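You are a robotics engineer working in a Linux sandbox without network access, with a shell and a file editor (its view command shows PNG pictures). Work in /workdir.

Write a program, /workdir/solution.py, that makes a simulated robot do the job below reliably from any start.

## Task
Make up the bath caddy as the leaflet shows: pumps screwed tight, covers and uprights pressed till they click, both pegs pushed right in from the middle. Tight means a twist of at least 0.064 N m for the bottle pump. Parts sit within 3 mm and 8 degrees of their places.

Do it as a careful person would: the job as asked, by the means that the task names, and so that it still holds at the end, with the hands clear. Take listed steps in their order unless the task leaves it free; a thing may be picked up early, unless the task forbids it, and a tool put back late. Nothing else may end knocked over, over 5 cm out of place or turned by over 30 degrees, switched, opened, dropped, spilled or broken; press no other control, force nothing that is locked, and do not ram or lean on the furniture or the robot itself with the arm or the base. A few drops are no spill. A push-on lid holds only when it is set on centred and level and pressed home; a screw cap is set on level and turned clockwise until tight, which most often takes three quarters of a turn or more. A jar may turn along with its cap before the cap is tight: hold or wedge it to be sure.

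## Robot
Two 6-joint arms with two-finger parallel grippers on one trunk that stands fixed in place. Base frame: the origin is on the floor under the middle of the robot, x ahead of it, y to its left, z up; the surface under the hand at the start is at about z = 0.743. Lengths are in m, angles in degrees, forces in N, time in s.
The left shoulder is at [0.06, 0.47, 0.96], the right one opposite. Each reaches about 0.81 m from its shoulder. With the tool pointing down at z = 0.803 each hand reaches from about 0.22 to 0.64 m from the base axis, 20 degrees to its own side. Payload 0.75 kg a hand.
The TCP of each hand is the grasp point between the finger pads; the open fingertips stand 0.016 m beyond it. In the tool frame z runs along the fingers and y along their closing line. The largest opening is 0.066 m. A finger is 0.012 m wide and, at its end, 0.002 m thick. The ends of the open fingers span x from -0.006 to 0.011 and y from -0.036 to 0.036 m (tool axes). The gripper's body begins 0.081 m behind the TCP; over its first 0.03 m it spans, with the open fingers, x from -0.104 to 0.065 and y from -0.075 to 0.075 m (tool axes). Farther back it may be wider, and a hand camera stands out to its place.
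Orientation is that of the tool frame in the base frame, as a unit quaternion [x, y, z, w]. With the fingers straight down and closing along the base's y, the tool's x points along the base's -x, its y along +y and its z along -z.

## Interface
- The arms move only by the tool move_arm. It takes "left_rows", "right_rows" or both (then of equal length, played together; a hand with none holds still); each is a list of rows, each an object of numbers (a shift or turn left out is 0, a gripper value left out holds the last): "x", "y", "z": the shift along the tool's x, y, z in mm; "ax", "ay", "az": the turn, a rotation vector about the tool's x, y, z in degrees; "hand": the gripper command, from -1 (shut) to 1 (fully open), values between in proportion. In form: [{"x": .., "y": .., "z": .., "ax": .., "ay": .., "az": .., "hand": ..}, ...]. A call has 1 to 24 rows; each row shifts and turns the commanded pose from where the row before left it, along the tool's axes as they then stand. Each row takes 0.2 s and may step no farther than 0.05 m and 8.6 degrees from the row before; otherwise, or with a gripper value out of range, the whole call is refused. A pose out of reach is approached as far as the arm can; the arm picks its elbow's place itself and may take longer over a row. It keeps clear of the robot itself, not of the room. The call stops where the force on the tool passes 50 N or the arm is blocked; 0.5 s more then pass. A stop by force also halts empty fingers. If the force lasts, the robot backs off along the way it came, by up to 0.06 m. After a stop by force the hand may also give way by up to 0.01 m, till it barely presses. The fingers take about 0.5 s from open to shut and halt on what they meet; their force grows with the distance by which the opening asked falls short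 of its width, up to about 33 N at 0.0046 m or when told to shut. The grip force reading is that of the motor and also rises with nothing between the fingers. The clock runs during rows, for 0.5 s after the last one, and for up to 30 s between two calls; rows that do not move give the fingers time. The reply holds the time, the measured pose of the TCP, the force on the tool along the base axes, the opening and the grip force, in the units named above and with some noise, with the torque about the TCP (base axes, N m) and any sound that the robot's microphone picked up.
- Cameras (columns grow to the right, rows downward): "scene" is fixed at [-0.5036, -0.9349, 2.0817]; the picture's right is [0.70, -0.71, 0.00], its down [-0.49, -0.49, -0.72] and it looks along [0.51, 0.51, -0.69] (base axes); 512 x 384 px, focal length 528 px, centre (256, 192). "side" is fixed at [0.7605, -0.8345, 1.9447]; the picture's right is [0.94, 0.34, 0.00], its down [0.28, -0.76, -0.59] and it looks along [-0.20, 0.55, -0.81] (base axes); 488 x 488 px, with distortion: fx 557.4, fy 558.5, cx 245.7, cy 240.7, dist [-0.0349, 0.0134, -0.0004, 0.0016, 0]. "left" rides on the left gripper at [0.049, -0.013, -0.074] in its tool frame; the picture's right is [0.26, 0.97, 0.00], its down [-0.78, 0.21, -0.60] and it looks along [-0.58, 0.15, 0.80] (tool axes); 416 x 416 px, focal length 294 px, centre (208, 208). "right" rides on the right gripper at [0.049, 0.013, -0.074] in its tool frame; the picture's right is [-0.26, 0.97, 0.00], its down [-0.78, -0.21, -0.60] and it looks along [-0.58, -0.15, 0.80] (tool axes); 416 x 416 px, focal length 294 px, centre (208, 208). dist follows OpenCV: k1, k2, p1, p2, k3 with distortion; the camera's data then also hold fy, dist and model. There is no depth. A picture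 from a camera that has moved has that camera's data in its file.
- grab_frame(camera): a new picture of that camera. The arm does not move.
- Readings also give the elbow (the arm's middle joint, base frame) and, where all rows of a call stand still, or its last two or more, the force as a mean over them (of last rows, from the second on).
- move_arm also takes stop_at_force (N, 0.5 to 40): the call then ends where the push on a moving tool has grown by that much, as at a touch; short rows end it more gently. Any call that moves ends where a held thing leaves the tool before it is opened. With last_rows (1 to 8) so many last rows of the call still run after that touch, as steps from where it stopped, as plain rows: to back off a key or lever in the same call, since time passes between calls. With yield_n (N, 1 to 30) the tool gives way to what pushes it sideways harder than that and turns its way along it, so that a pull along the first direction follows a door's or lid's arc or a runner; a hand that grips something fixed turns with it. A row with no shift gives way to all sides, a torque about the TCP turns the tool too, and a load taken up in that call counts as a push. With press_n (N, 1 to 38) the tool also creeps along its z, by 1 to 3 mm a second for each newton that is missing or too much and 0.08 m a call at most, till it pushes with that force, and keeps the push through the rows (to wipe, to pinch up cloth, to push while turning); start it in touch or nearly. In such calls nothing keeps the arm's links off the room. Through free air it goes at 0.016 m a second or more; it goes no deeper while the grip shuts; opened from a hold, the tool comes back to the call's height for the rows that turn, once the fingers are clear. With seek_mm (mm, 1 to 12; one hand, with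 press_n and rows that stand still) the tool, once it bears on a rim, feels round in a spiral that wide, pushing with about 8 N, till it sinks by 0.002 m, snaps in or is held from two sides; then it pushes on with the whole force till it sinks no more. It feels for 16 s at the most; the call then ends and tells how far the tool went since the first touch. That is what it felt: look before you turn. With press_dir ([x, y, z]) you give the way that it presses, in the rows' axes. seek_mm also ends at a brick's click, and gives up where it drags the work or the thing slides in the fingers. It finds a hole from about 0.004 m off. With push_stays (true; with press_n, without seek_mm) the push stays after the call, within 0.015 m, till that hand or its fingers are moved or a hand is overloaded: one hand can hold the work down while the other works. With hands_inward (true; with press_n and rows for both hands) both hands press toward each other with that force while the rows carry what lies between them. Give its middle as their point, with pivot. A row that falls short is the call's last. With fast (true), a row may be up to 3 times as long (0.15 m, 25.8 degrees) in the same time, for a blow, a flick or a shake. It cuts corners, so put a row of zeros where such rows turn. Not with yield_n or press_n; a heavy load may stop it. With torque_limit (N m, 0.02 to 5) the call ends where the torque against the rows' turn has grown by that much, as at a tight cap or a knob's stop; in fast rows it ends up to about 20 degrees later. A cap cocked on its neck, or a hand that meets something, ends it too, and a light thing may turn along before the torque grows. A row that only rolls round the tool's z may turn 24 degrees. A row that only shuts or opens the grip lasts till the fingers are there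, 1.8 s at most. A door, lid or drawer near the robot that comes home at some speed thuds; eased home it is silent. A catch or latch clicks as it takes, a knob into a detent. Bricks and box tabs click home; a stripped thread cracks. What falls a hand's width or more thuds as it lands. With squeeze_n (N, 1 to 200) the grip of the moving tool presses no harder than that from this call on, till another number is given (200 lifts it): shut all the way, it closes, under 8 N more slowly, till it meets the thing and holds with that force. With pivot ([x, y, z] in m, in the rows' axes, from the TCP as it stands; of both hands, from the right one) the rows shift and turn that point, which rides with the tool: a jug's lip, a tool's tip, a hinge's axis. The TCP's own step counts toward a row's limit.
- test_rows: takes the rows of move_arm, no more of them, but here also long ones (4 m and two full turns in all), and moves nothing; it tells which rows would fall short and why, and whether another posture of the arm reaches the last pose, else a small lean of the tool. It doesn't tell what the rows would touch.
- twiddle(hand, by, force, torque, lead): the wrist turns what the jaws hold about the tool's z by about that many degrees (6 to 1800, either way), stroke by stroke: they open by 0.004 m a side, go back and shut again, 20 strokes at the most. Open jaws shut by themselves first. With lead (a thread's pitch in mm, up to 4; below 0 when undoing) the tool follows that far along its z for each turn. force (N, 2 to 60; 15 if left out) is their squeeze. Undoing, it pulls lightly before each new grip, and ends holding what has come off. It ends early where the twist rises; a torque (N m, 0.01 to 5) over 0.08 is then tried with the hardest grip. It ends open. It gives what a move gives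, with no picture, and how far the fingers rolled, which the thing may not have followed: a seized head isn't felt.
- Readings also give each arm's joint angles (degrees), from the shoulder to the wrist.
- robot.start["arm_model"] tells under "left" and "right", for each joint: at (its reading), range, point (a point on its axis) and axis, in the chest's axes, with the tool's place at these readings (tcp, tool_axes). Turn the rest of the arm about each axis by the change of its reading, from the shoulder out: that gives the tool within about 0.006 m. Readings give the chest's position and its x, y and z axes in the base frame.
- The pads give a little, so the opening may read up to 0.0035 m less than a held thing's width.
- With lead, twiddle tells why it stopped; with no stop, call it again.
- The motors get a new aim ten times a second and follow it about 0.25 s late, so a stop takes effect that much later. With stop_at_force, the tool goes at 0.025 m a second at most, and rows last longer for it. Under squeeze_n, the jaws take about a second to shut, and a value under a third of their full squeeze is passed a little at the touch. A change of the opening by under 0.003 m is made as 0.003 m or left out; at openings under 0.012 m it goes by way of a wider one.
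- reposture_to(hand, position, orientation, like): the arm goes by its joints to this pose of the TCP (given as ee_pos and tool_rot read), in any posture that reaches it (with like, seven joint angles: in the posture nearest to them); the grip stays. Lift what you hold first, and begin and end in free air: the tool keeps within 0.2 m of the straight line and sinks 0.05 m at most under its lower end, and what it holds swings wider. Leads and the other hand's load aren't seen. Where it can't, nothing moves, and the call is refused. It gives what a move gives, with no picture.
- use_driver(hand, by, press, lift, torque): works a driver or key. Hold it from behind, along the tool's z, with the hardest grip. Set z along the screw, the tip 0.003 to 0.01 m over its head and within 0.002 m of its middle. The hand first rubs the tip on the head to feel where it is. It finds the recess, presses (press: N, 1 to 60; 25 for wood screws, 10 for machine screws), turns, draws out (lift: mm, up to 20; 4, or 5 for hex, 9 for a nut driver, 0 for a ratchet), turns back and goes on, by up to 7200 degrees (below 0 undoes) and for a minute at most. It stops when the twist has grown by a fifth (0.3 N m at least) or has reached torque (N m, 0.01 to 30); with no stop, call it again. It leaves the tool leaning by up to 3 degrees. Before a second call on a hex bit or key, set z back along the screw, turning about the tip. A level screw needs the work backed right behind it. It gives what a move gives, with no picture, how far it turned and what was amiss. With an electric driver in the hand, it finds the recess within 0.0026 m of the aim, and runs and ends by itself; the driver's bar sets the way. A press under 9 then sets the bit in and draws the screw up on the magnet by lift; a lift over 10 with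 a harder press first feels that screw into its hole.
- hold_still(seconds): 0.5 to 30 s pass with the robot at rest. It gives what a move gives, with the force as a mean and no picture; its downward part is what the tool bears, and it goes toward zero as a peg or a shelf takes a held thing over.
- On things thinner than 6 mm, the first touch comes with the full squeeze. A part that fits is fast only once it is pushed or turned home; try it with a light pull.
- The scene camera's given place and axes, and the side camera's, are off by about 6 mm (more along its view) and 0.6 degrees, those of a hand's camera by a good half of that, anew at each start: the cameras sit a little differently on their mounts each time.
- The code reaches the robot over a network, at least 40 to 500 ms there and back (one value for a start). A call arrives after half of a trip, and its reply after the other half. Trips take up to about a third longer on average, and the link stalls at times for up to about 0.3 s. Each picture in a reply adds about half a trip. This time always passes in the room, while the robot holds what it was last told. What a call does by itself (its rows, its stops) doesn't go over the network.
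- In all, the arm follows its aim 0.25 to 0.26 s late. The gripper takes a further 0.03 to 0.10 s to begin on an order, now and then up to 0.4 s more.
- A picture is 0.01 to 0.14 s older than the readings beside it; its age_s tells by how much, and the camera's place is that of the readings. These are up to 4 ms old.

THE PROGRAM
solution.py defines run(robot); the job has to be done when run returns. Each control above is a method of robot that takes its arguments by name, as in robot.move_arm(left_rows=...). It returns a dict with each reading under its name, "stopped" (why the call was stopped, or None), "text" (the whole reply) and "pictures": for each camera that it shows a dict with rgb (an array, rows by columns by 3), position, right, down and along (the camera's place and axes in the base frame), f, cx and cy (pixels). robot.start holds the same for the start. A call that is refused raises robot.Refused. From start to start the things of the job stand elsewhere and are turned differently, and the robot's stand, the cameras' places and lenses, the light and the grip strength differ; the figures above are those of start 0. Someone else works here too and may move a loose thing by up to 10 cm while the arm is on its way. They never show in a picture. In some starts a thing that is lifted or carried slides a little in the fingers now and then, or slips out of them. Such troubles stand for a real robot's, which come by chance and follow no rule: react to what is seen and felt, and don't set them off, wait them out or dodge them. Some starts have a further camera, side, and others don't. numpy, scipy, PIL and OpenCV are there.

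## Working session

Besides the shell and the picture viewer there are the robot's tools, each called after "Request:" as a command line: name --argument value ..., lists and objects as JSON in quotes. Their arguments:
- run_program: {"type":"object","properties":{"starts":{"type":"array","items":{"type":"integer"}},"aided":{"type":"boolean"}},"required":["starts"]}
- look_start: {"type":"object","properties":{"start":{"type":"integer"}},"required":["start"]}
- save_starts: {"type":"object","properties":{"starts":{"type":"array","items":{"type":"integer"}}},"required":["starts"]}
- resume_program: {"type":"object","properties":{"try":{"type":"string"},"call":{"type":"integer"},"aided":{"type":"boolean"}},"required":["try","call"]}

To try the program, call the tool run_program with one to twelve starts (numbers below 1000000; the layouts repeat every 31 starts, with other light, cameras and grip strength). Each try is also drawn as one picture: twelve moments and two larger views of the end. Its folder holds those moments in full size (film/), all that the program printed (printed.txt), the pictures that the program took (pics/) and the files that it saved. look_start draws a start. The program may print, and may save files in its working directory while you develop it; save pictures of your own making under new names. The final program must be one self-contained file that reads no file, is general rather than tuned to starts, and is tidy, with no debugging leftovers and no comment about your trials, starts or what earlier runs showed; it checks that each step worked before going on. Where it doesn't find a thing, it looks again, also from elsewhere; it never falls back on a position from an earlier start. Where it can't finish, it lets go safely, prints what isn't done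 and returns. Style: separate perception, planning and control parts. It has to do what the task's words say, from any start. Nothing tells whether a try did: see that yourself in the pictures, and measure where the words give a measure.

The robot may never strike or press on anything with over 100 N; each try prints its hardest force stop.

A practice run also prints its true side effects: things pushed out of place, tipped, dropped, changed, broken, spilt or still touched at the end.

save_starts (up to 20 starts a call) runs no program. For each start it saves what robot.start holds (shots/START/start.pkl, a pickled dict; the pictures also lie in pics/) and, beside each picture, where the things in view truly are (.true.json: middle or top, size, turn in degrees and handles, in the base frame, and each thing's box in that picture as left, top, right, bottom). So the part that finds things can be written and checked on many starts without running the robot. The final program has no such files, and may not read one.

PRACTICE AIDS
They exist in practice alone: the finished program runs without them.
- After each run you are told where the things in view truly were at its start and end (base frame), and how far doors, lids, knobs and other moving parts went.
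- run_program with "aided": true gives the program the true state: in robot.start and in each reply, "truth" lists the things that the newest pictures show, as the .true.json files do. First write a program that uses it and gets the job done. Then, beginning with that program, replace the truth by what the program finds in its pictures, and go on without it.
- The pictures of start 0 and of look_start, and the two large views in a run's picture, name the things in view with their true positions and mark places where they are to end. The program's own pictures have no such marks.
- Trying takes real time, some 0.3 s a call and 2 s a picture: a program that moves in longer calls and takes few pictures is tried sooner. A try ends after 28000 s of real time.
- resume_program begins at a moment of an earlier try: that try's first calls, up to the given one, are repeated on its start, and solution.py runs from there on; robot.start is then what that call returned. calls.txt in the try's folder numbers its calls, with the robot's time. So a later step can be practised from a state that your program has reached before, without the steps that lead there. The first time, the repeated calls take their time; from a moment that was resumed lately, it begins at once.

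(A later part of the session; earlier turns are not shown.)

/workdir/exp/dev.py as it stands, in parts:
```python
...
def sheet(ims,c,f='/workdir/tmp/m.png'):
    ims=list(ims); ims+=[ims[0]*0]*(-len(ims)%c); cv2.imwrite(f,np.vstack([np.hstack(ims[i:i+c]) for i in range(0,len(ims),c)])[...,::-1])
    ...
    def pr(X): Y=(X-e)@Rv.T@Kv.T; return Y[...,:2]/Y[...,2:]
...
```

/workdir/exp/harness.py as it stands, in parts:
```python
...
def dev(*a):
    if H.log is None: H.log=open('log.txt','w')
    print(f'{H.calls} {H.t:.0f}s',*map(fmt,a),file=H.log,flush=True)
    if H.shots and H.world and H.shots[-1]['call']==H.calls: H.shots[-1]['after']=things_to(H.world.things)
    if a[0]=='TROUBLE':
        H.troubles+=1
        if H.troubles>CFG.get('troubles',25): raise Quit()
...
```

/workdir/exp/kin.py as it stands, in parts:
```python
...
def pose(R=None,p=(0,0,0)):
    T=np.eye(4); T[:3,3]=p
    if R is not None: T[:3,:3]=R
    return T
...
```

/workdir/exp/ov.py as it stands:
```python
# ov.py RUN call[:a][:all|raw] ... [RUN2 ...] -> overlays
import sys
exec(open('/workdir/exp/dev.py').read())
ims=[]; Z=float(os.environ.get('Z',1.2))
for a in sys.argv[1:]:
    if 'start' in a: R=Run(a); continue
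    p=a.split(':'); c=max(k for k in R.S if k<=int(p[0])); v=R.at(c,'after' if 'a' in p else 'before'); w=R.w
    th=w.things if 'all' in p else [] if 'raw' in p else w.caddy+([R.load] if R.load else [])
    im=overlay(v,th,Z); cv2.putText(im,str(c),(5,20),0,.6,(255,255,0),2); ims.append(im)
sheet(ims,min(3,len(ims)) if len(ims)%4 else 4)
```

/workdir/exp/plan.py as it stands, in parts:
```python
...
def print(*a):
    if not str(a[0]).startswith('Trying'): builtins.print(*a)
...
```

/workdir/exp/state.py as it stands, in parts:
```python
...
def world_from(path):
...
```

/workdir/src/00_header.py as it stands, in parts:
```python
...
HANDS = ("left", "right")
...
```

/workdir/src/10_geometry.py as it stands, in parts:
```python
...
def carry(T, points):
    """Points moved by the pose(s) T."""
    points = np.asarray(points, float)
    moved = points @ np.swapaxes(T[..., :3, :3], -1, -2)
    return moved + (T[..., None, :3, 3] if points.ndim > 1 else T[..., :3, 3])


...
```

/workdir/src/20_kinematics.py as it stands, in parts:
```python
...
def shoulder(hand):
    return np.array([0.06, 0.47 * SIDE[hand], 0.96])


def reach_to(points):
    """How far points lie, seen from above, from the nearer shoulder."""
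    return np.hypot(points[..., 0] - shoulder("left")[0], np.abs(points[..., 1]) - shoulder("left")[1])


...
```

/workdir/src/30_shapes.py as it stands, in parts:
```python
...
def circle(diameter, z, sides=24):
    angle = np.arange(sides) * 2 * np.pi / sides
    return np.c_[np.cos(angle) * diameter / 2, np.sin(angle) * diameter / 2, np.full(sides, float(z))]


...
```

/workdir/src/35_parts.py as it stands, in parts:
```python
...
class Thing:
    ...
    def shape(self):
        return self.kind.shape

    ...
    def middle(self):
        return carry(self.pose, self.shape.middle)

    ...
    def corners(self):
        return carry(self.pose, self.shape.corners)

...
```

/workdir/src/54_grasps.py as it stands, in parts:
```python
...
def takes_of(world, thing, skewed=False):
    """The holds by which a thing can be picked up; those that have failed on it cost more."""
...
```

View /workdir/tmp/m.png

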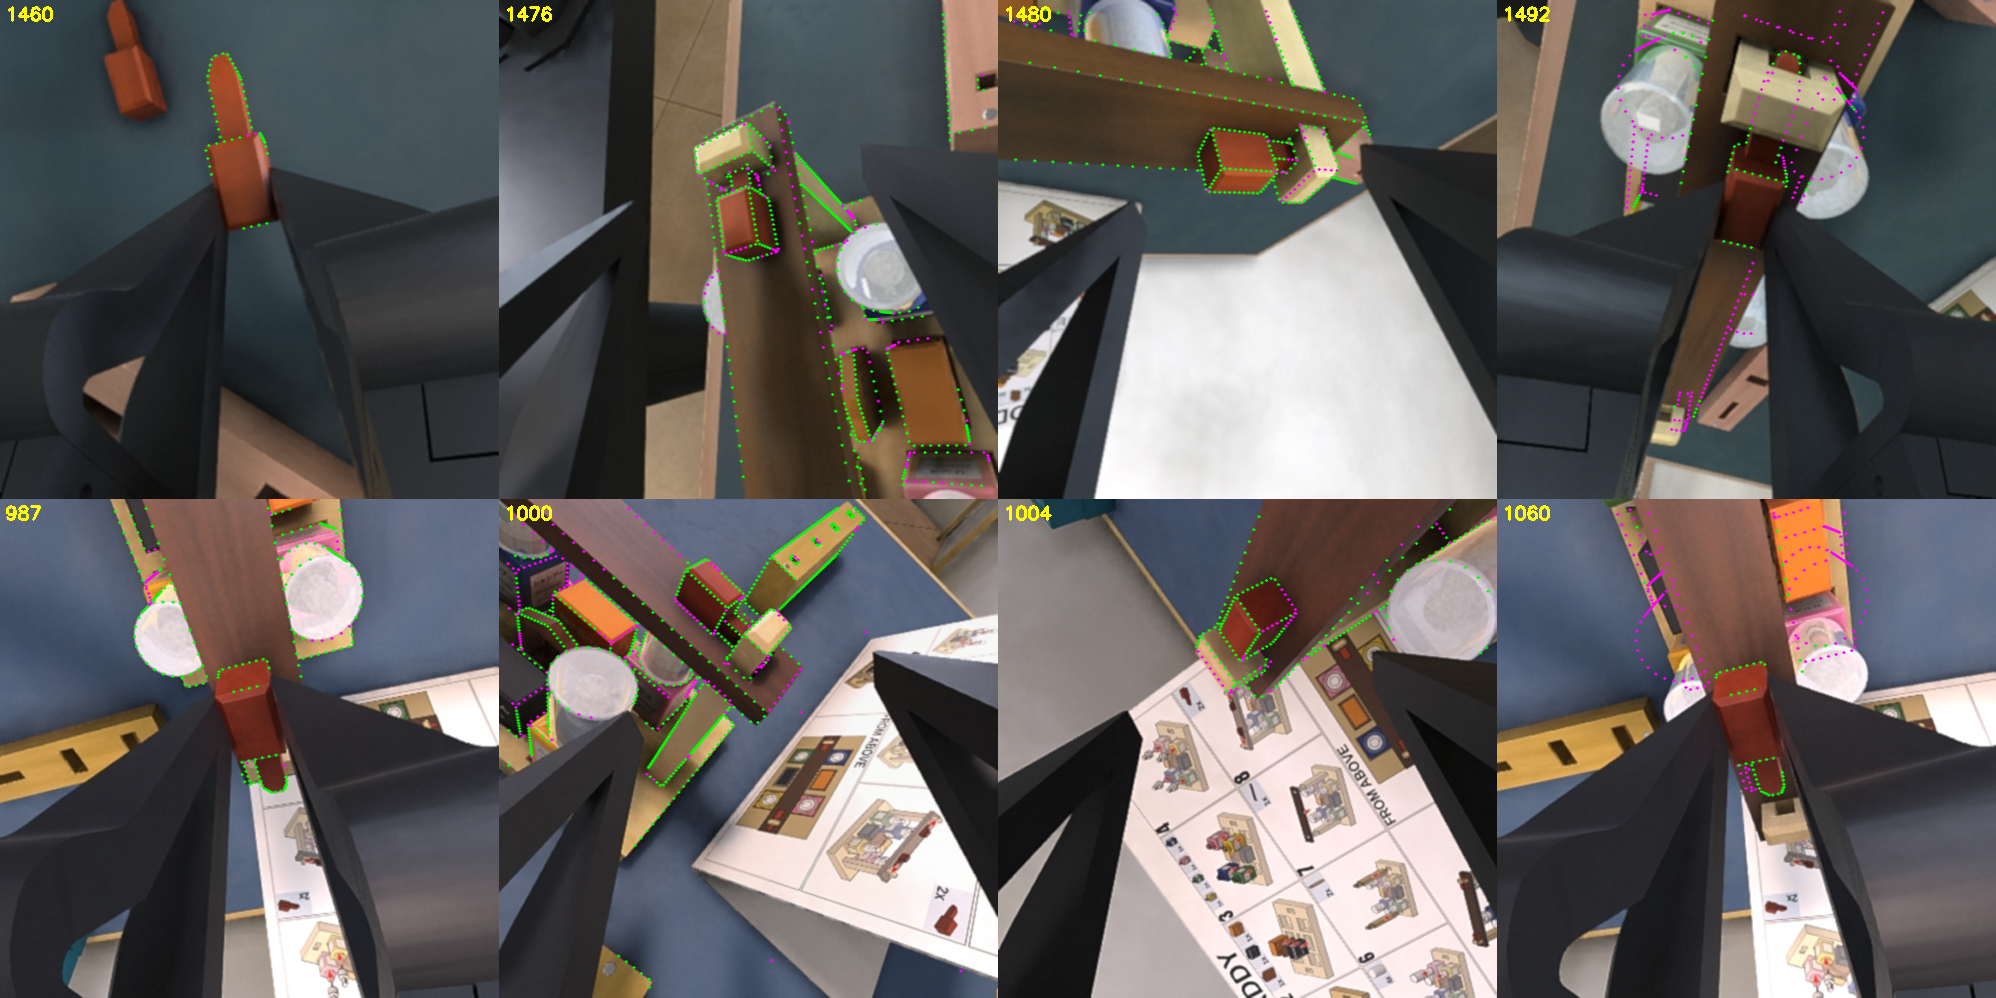

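```bash
cd /workdir; export OMP_NUM_THREADS=1; tools/lg 028_start13 540 760 "MOVE|gate 4|TROU|insp" | cut -c1-80; tools/lg 028_start15 314 335 "MOVE|gate|load|caddy|roam" | head -9; tools/lg 028_start15 783 789; python exp/ov.py 028_start13 549:raw 552:a 735:a 028_start11 834:a 842:a:all 853:a:all 028_start15 331:a 789:a
```

```text
540 inspect 0.89 [0.7 0.5] [0.1 0.7 -0.2]
540 MOVE cover left 10 final cost 0.43 2.18 at [309.9 64.4 757.9] tilt 15.0 q [-
555 gate 41.8 [0.8 -2.1 41.4 -0.7 -0.2 0]
555 TROUBLE the cover is upside down
578 MOVE cover left 13 final cost 1.19 4.60 at [456.8 25.5 757.9] tilt 15.0 q [-
594 gate 41.8 [1.5 -2.8 44.2 -1.4 -0 0.2]
594 TROUBLE the cover is upside down
617 MOVE cover left 8 final cost 1.34 2.50 at [330.1 13 757.9] tilt 30.0 q [-49 
632 gate 41.8 [0.6 0 33 0.1 -0 0.1]
641 inspect 0.84 [1.1 0.2] [0.1 0.9 -0.6]
654 inspect 0.85 [0.9 0.2] [-0.5 0.8 -0]
654 MOVE cover right 4 final cost 0.36 0.71 at [348.3 122.3 763.6] tilt 30.0 q [
669 gate 41.8 [-0.7 0.8 32.8 0 0.3 0.2]
679 inspect 0.83 [0.5 0.1] [0.1 -0.4 0.4]
690 inspect 0.91 [0.6 0.5] [0.4 0 -0.3]
690 MOVE cover left 12 via cost 0.07 5.27 at [393.9 205.4 757.9] tilt 0.00 q [-3
694 TROUBLE things have moved at the cover
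710 MOVE cover left 11 via cost 0.12 5.63 at [352.8 239.9 757.9] tilt 15.0 q [-3
723 MOVE cover left 6 final cost 1.36 2.31 at [372.5 228.4 757.9] tilt 45.0 q [-
737 gate 41.8 [0.7 -3.9 44.1 -1.5 -0.3 0.1]
737 TROUBLE the cover is upside down
314 caddy 0.84 [-0.2 0.4 -0.1 0.1 -0.1 0]
315 MOVE yellow bottle right 191 final cost 5.16 9.09 at [634.8 -68.3 778.1] tilt 60.0 q [47 66 45 -68 48 92]
324 load 0.68 [-2.4 -0.3 1.7 -0.2 1.2 0.2] op 16.6
324 roam
327 caddy 0.69 [1 0.1 -0.8 -0.1 -0 0.1]
327 load 0.72 [0.2 -0.3 2.9 -0.7 -5.2 -1.3] op 16.6
333 gate 21.3 [2.3 0.8 21.8 -0.3 -0.8 0.5]
783 shut [0.3 1.1 0.8 0.1 -0.2 0.2] op 36.6 37.0
785 load 0.88 [-0.3 -0.2 0.2 0.1 0.7 -0.2] op 36.6
789 caddy 0.00 [0 0 -0.5 -0.1 0.1 0]
789 TROUBLE the caddy is not where it was
```

View /workdir/tmp/m.png

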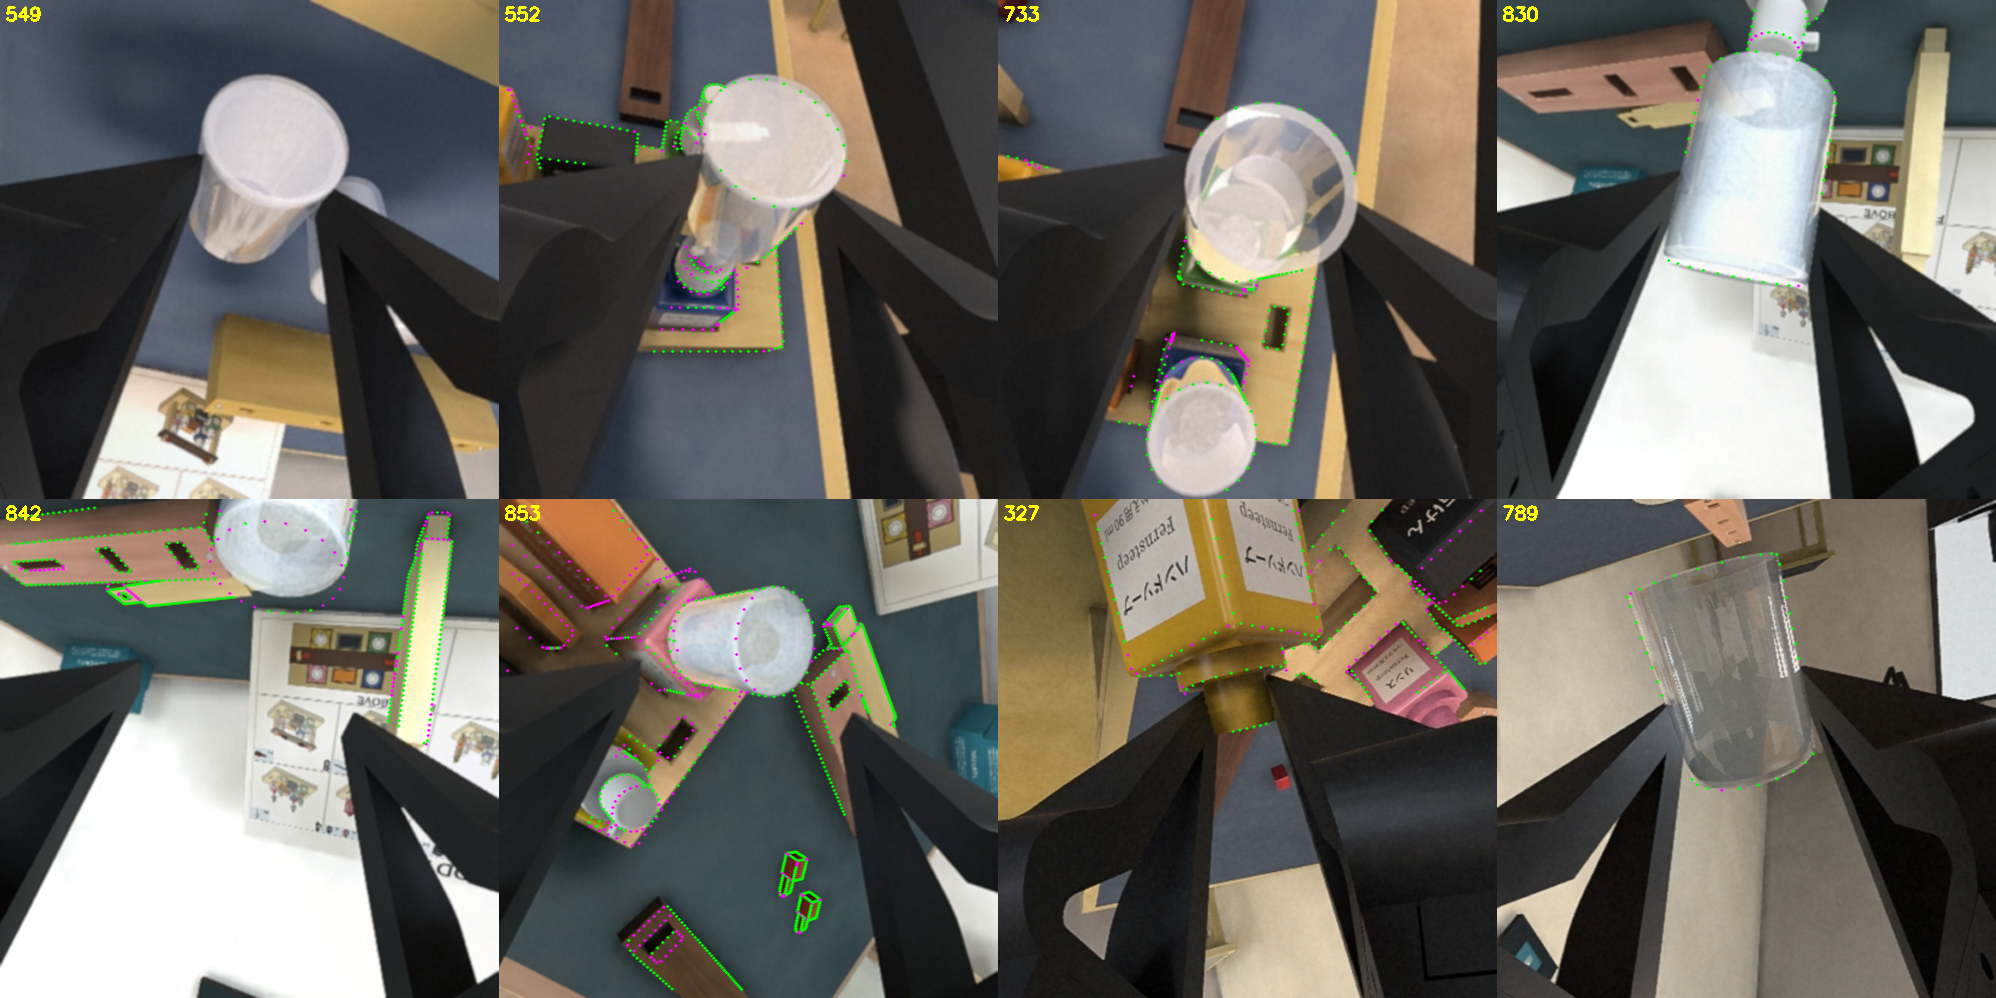

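```bash
cd /workdir; export OMP_NUM_THREADS=1; cat > exp/map.py <<'E'
def plan_map(w,hi=(),extra=(),res=.002,y0=-.72,y1=.1):
    im=np.full((int(.8/res),int((y1-y0)/res),3),255,np.uint8); pr=lambda P:np.c_[(y1-P[:,1])/res,(.95-P[:,0])/res].round().astype(np.int32)
    cv2.polylines(im,[cv2.convexHull(pr(w.mat.corners))],1,(150,150,255))
    for h in HANDS:
        for r in (.6,.7,.8): cv2.circle(im,tuple(pr(shoulder(h)[None])[0].tolist()),int(r/res),(200,200,200))
    for t in list(w.things)+list(extra):
        for s in t.shape.solids:
            cv2.polylines(im,[cv2.convexHull(pr(carry(t.pose,s)))],1,(0,160,0) if t in extra else (255,0,0) if t in hi else (0,0,0) if t.kind.pinches else (0,0,255))
        if t.kind.pinches and not t.place: cv2.putText(im,t.kind.name[:3]+'%d'%((t.corners[:,2].max()-w.table)*1000),tuple(pr(t.middle[None])[0].tolist()),0,.33,(120,60,0))
    return im
E
cat > tmp/a.py <<'E'
exec(open('/workdir/exp/dev.py').read()); exec(open('/workdir/exp/map.py').read())
ims=[]
for f in ['011_start6/world','011_start7/world','011_start8/world','028_start14/cp901','028_start15/cp1104']:
    w=world_from(f'/workdir/runs/{f}.pkl'); hi=[]
    for t in w.loose:
        if not (takes_of(w,t) or takes_of(w,t,True)): hi.append(t); print(f,t.kind.name,(t.middle*1000).round(),t.pose[2,:3].round(1),reach_to(t.middle))
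    ims.append(plan_map(w,hi))
sheet(ims,5)
E
python tmp/a.py; sed -n 93,105p src/35_parts.py; sed -n 1,22p src/20_kinematics.py
```

```text
def token_kind():
    shape = Shape([np.vstack([block(48, 8, (0, 58)), block(2, 8, (58, 69.7))])], pitch=3)
    rests = (Rest(period=180, lift=4, hidden=28, firm=False), Rest(turn("x", 90)))
    pinches = (Pinch((0, 0, 52), "y", 8), Pinch((0, 0, 44), "x", 48, 1.0))
    return Kind("token", shape, ("orange", "yellow", "brown", "red", "wood"), 180, rests, pinches)


def soap_kind(colour):
    rests = (Rest(period=180), Rest(turn("x", 90), 180), Rest(turn("y", 90), 180))
    pinches = (Pinch((0, 0, 44), "y", 28), Pinch((0, 0, 44), "x", 49.8, 0.4))
    return Kind(f"{colour} soap", Shape([block(49.8, 28, (0, 59.4))]), (colour,), 180, rests, pinches, 18)


# ======================================================================================================
# Arm model
# ======================================================================================================

UPPER_ARM = (0.05955, 0.3)
FOREARM = 0.3
WRIST_TO_TCP = 0.1997
JOINT_AXES = "zyyxyx"
LINKS = (shift(), shift(), shift(UPPER_ARM[0], 0, UPPER_ARM[1]) @ turn("y", -90), shift(FOREARM), shift(), shift(),
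         shift(WRIST_TO_TCP) @ turn("y", 90))
JOINT_SIGNS = {"left": np.array([-1, 1, 1, -1, 1, -1]), "right": np.ones(6)}


def shoulder(hand):
    return np.array([0.06, 0.47 * SIDE[hand], 0.96])


def reach_to(points):
    """How far points lie, seen from above, from the nearer shoulder."""
    return np.hypot(points[..., 0] - shoulder("left")[0], np.abs(points[..., 1]) - shoulder("left")[1])

Traceback (most recent call last):
  File "/workdir/tmp/a.py", line 6, in <module>
    if not (takes_of(w,t) or takes_of(w,t,True)): hi.append(t); print(f,t.kind.name,(t.middle*1000).round(),t.pose[2,:3].round(1),reach_to(t.middle))
            ^^^^^^^^
NameError: name 'takes_of' is not defined
```

View /workdir/tmp/m.png

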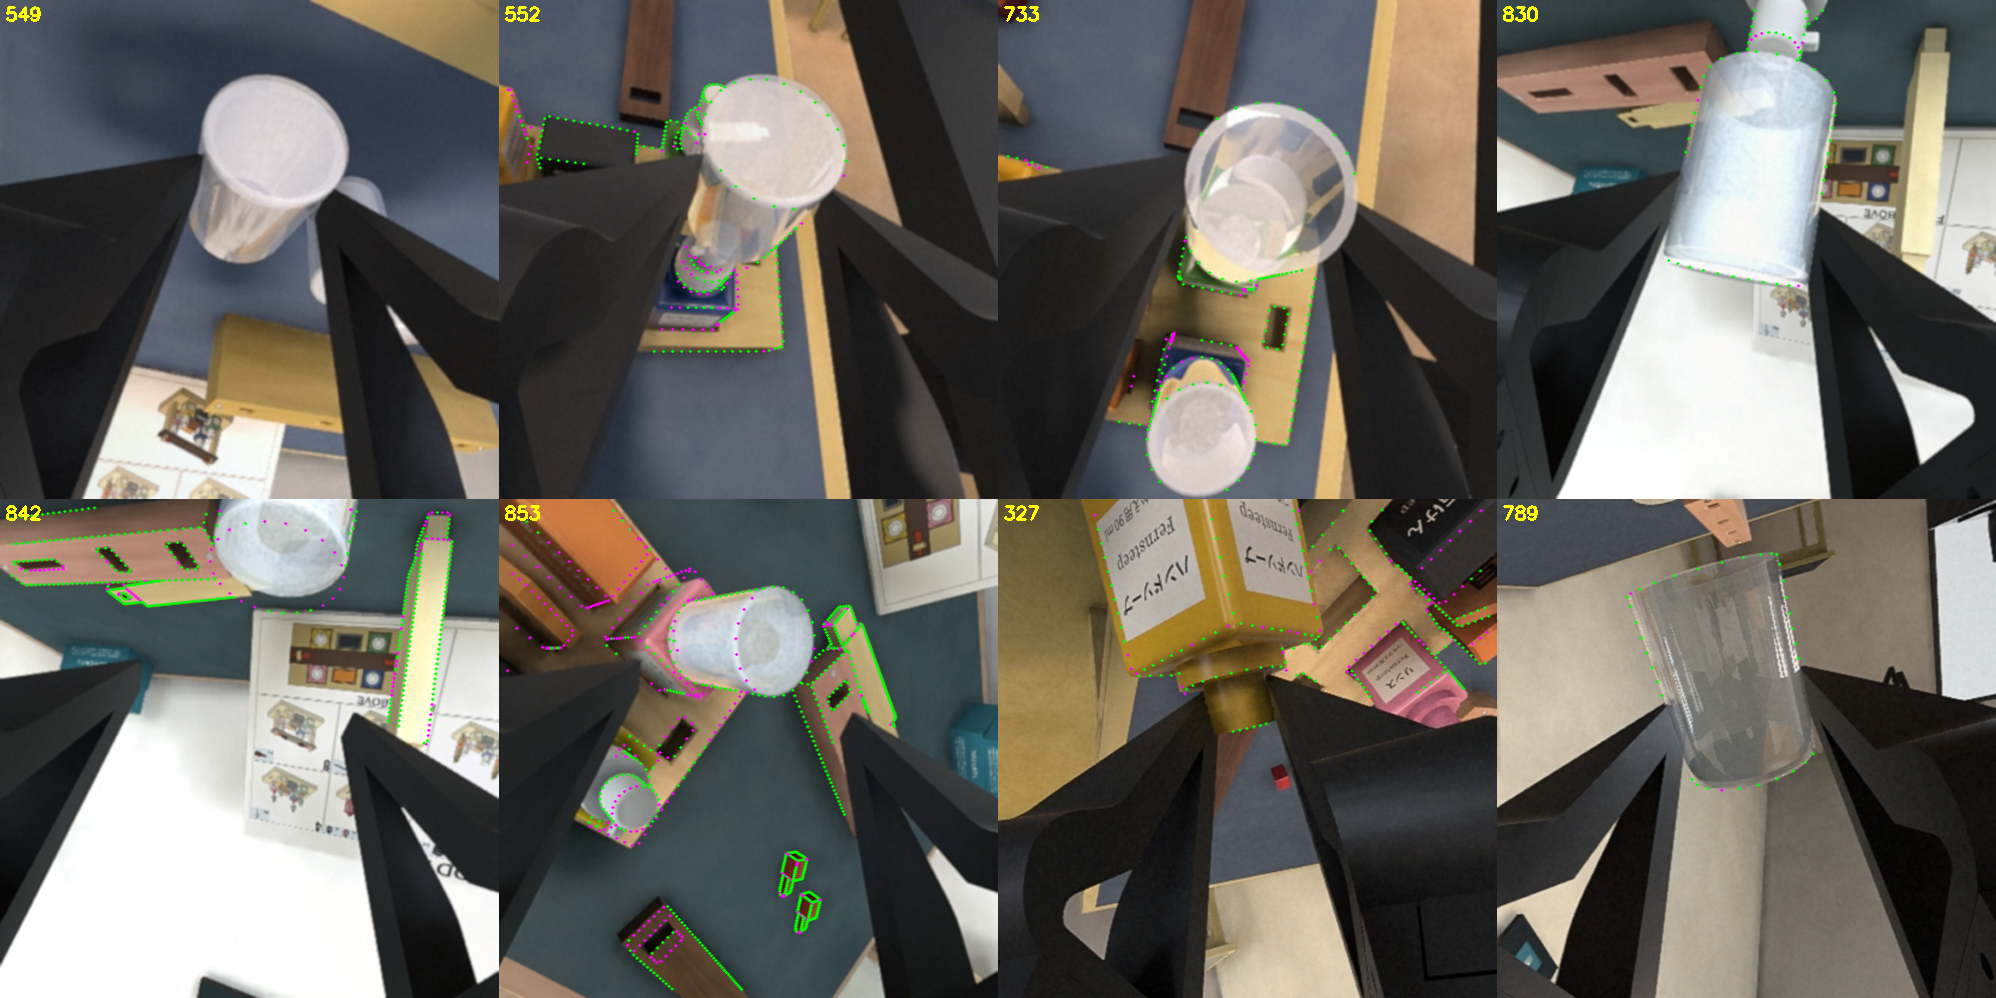

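```bash
cd /workdir; export OMP_NUM_THREADS=1; head -3 exp/dev.py | cut -c1-200; sed -i '1,3s/\[0-4\]\*/*/; 1,3s/\[0-4\]/[0-9]/' exp/dev.py; head -3 exp/dev.py | cut -c1-200;  python tmp/a.py
```

```text
import sys,pickle,glob,time,os
for f in sorted(glob.glob('/workdir/src/[0-4]*.py')): exec(compile(open(f).read(),f,'exec'))
np.set_printoptions(precision=2,suppress=True,linewidth=220)
import sys,pickle,glob,time,os
for f in sorted(glob.glob('/workdir/src/*.py')): exec(compile(open(f).read(),f,'exec'))
np.set_printoptions(precision=2,suppress=True,linewidth=220)
011_start6/world black soap [ 723. -118.  774.] [-0.  0.  1.] 0.7503931592865705
011_start6/world upright [ 748. -361.  754.] [-1. -0.  0.] 0.69709290051163
011_start6/world pump [614. 145. 759.] [-1.  0. -0.] 0.6426288849215033
011_start7/world upright [ 605. -132.  746.] [-1. -0.  0.] 0.6413220553133022
011_start8/world upright [ 659. -190.  738.] [-1.  0.  0.] 0.661136417225147
028_start14/cp901 upright [633. -47. 745.] [-1. -0.  0.] 0.7118367455210362
028_start15/cp1104 upright [ 694. -316.  743.] [-1. -0.  0.] 0.6526243187194029
```

View /workdir/tmp/m.png

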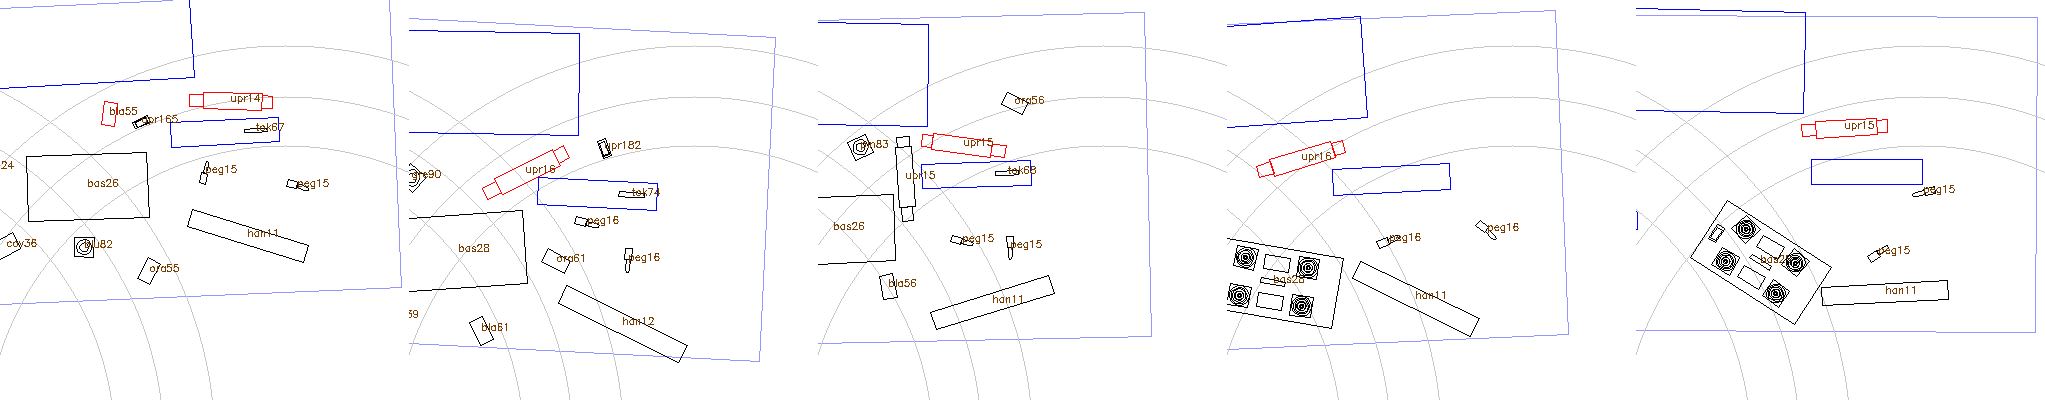

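```bash
cd /workdir; export OMP_NUM_THREADS=1; cat src/00_header.py | sed -n 1,28p; grep -n "^def " src/10_geometry.py src/30_shapes.py | cut -d: -f3- | tr '\n' ';'; grep -n -B1 -A12 "^class Kind" src/35_parts.py; grep -n -A6 "^def solid" src/35_parts.py; cat tools/ed | head -20; cp -r src /workdir/tmp/src_c5
```

```text
"""Make up the bath caddy as its leaflet shows, with two arms and the cameras on their hands.

The file has five parts: geometry and models, perception, planning, control, and the task itself.
Lengths are in metres and angles in degrees, except in the part drawings, which are in millimetres.
"""
import contextlib
import functools
import heapq
import itertools
from collections import Counter
from dataclasses import dataclass, field

import cv2
import numpy as np
from scipy import ndimage
from scipy.spatial import ConvexHull
from scipy.spatial.transform import Rotation

cv2.setNumThreads(1)

MM = 0.001
HANDS = ("left", "right")
SIDE = {"left": 1, "right": -1}
OTHER = {"left": "right", "right": "left"}


class Trouble(Exception):
    """A step did not go as planned."""
def unit(v):;def wrap(angle, period=360.0):;def turn(axis, angle):;def shift(x=0.0, y=0.0, z=0.0):;def inverse(T):;def carry(T, points):;def screw(x):;def unscrew(T):;def about(point, T):;def angle_between(a, b):;def heading(v):;def swing(a, b):;def blend(A, B, shares):;def respace(points, marks, wanted):;def block(x, y, z):;def circle(diameter, z, sides=24):;def drum(diameter, bottom, top, sides=24):;def rim(x, y, length, width, z):;def skin(solids, pitch):;26-@dataclass(eq=False)
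27:class Kind:
28-    """A sort of thing: how it looks, how it can lie and how it is held."""
29-    name: str
30-    shape: Shape
31-    colours: tuple
32-    period: float           # it is the same again after this turn about its z; 0 if it is round
33-    rests: tuple
34-    pinches: tuple = ()
35-    squeeze: float = 200
36-
37-
38-@dataclass(eq=False)
39-class Thing:
67:def solid(name, *solids, pose=np.eye(4)):
68-    """A thing that is known by its outline alone."""
69-    return Thing(Kind(name, Shape(solids, pitch=500), (), 360, ()), pose)
70-
71-
72-def base_kind():
73-    rims = [rim(0, 0, 49.8, 9.5, 26)]
#!/bin/bash
# usage: tools/ed <<E  python using rep()/between()  E
cd /workdir; python3 -c "import sys; sys.path.insert(0,'/workdir/tools'); from rep import *; exec(sys.stdin.read())"
```

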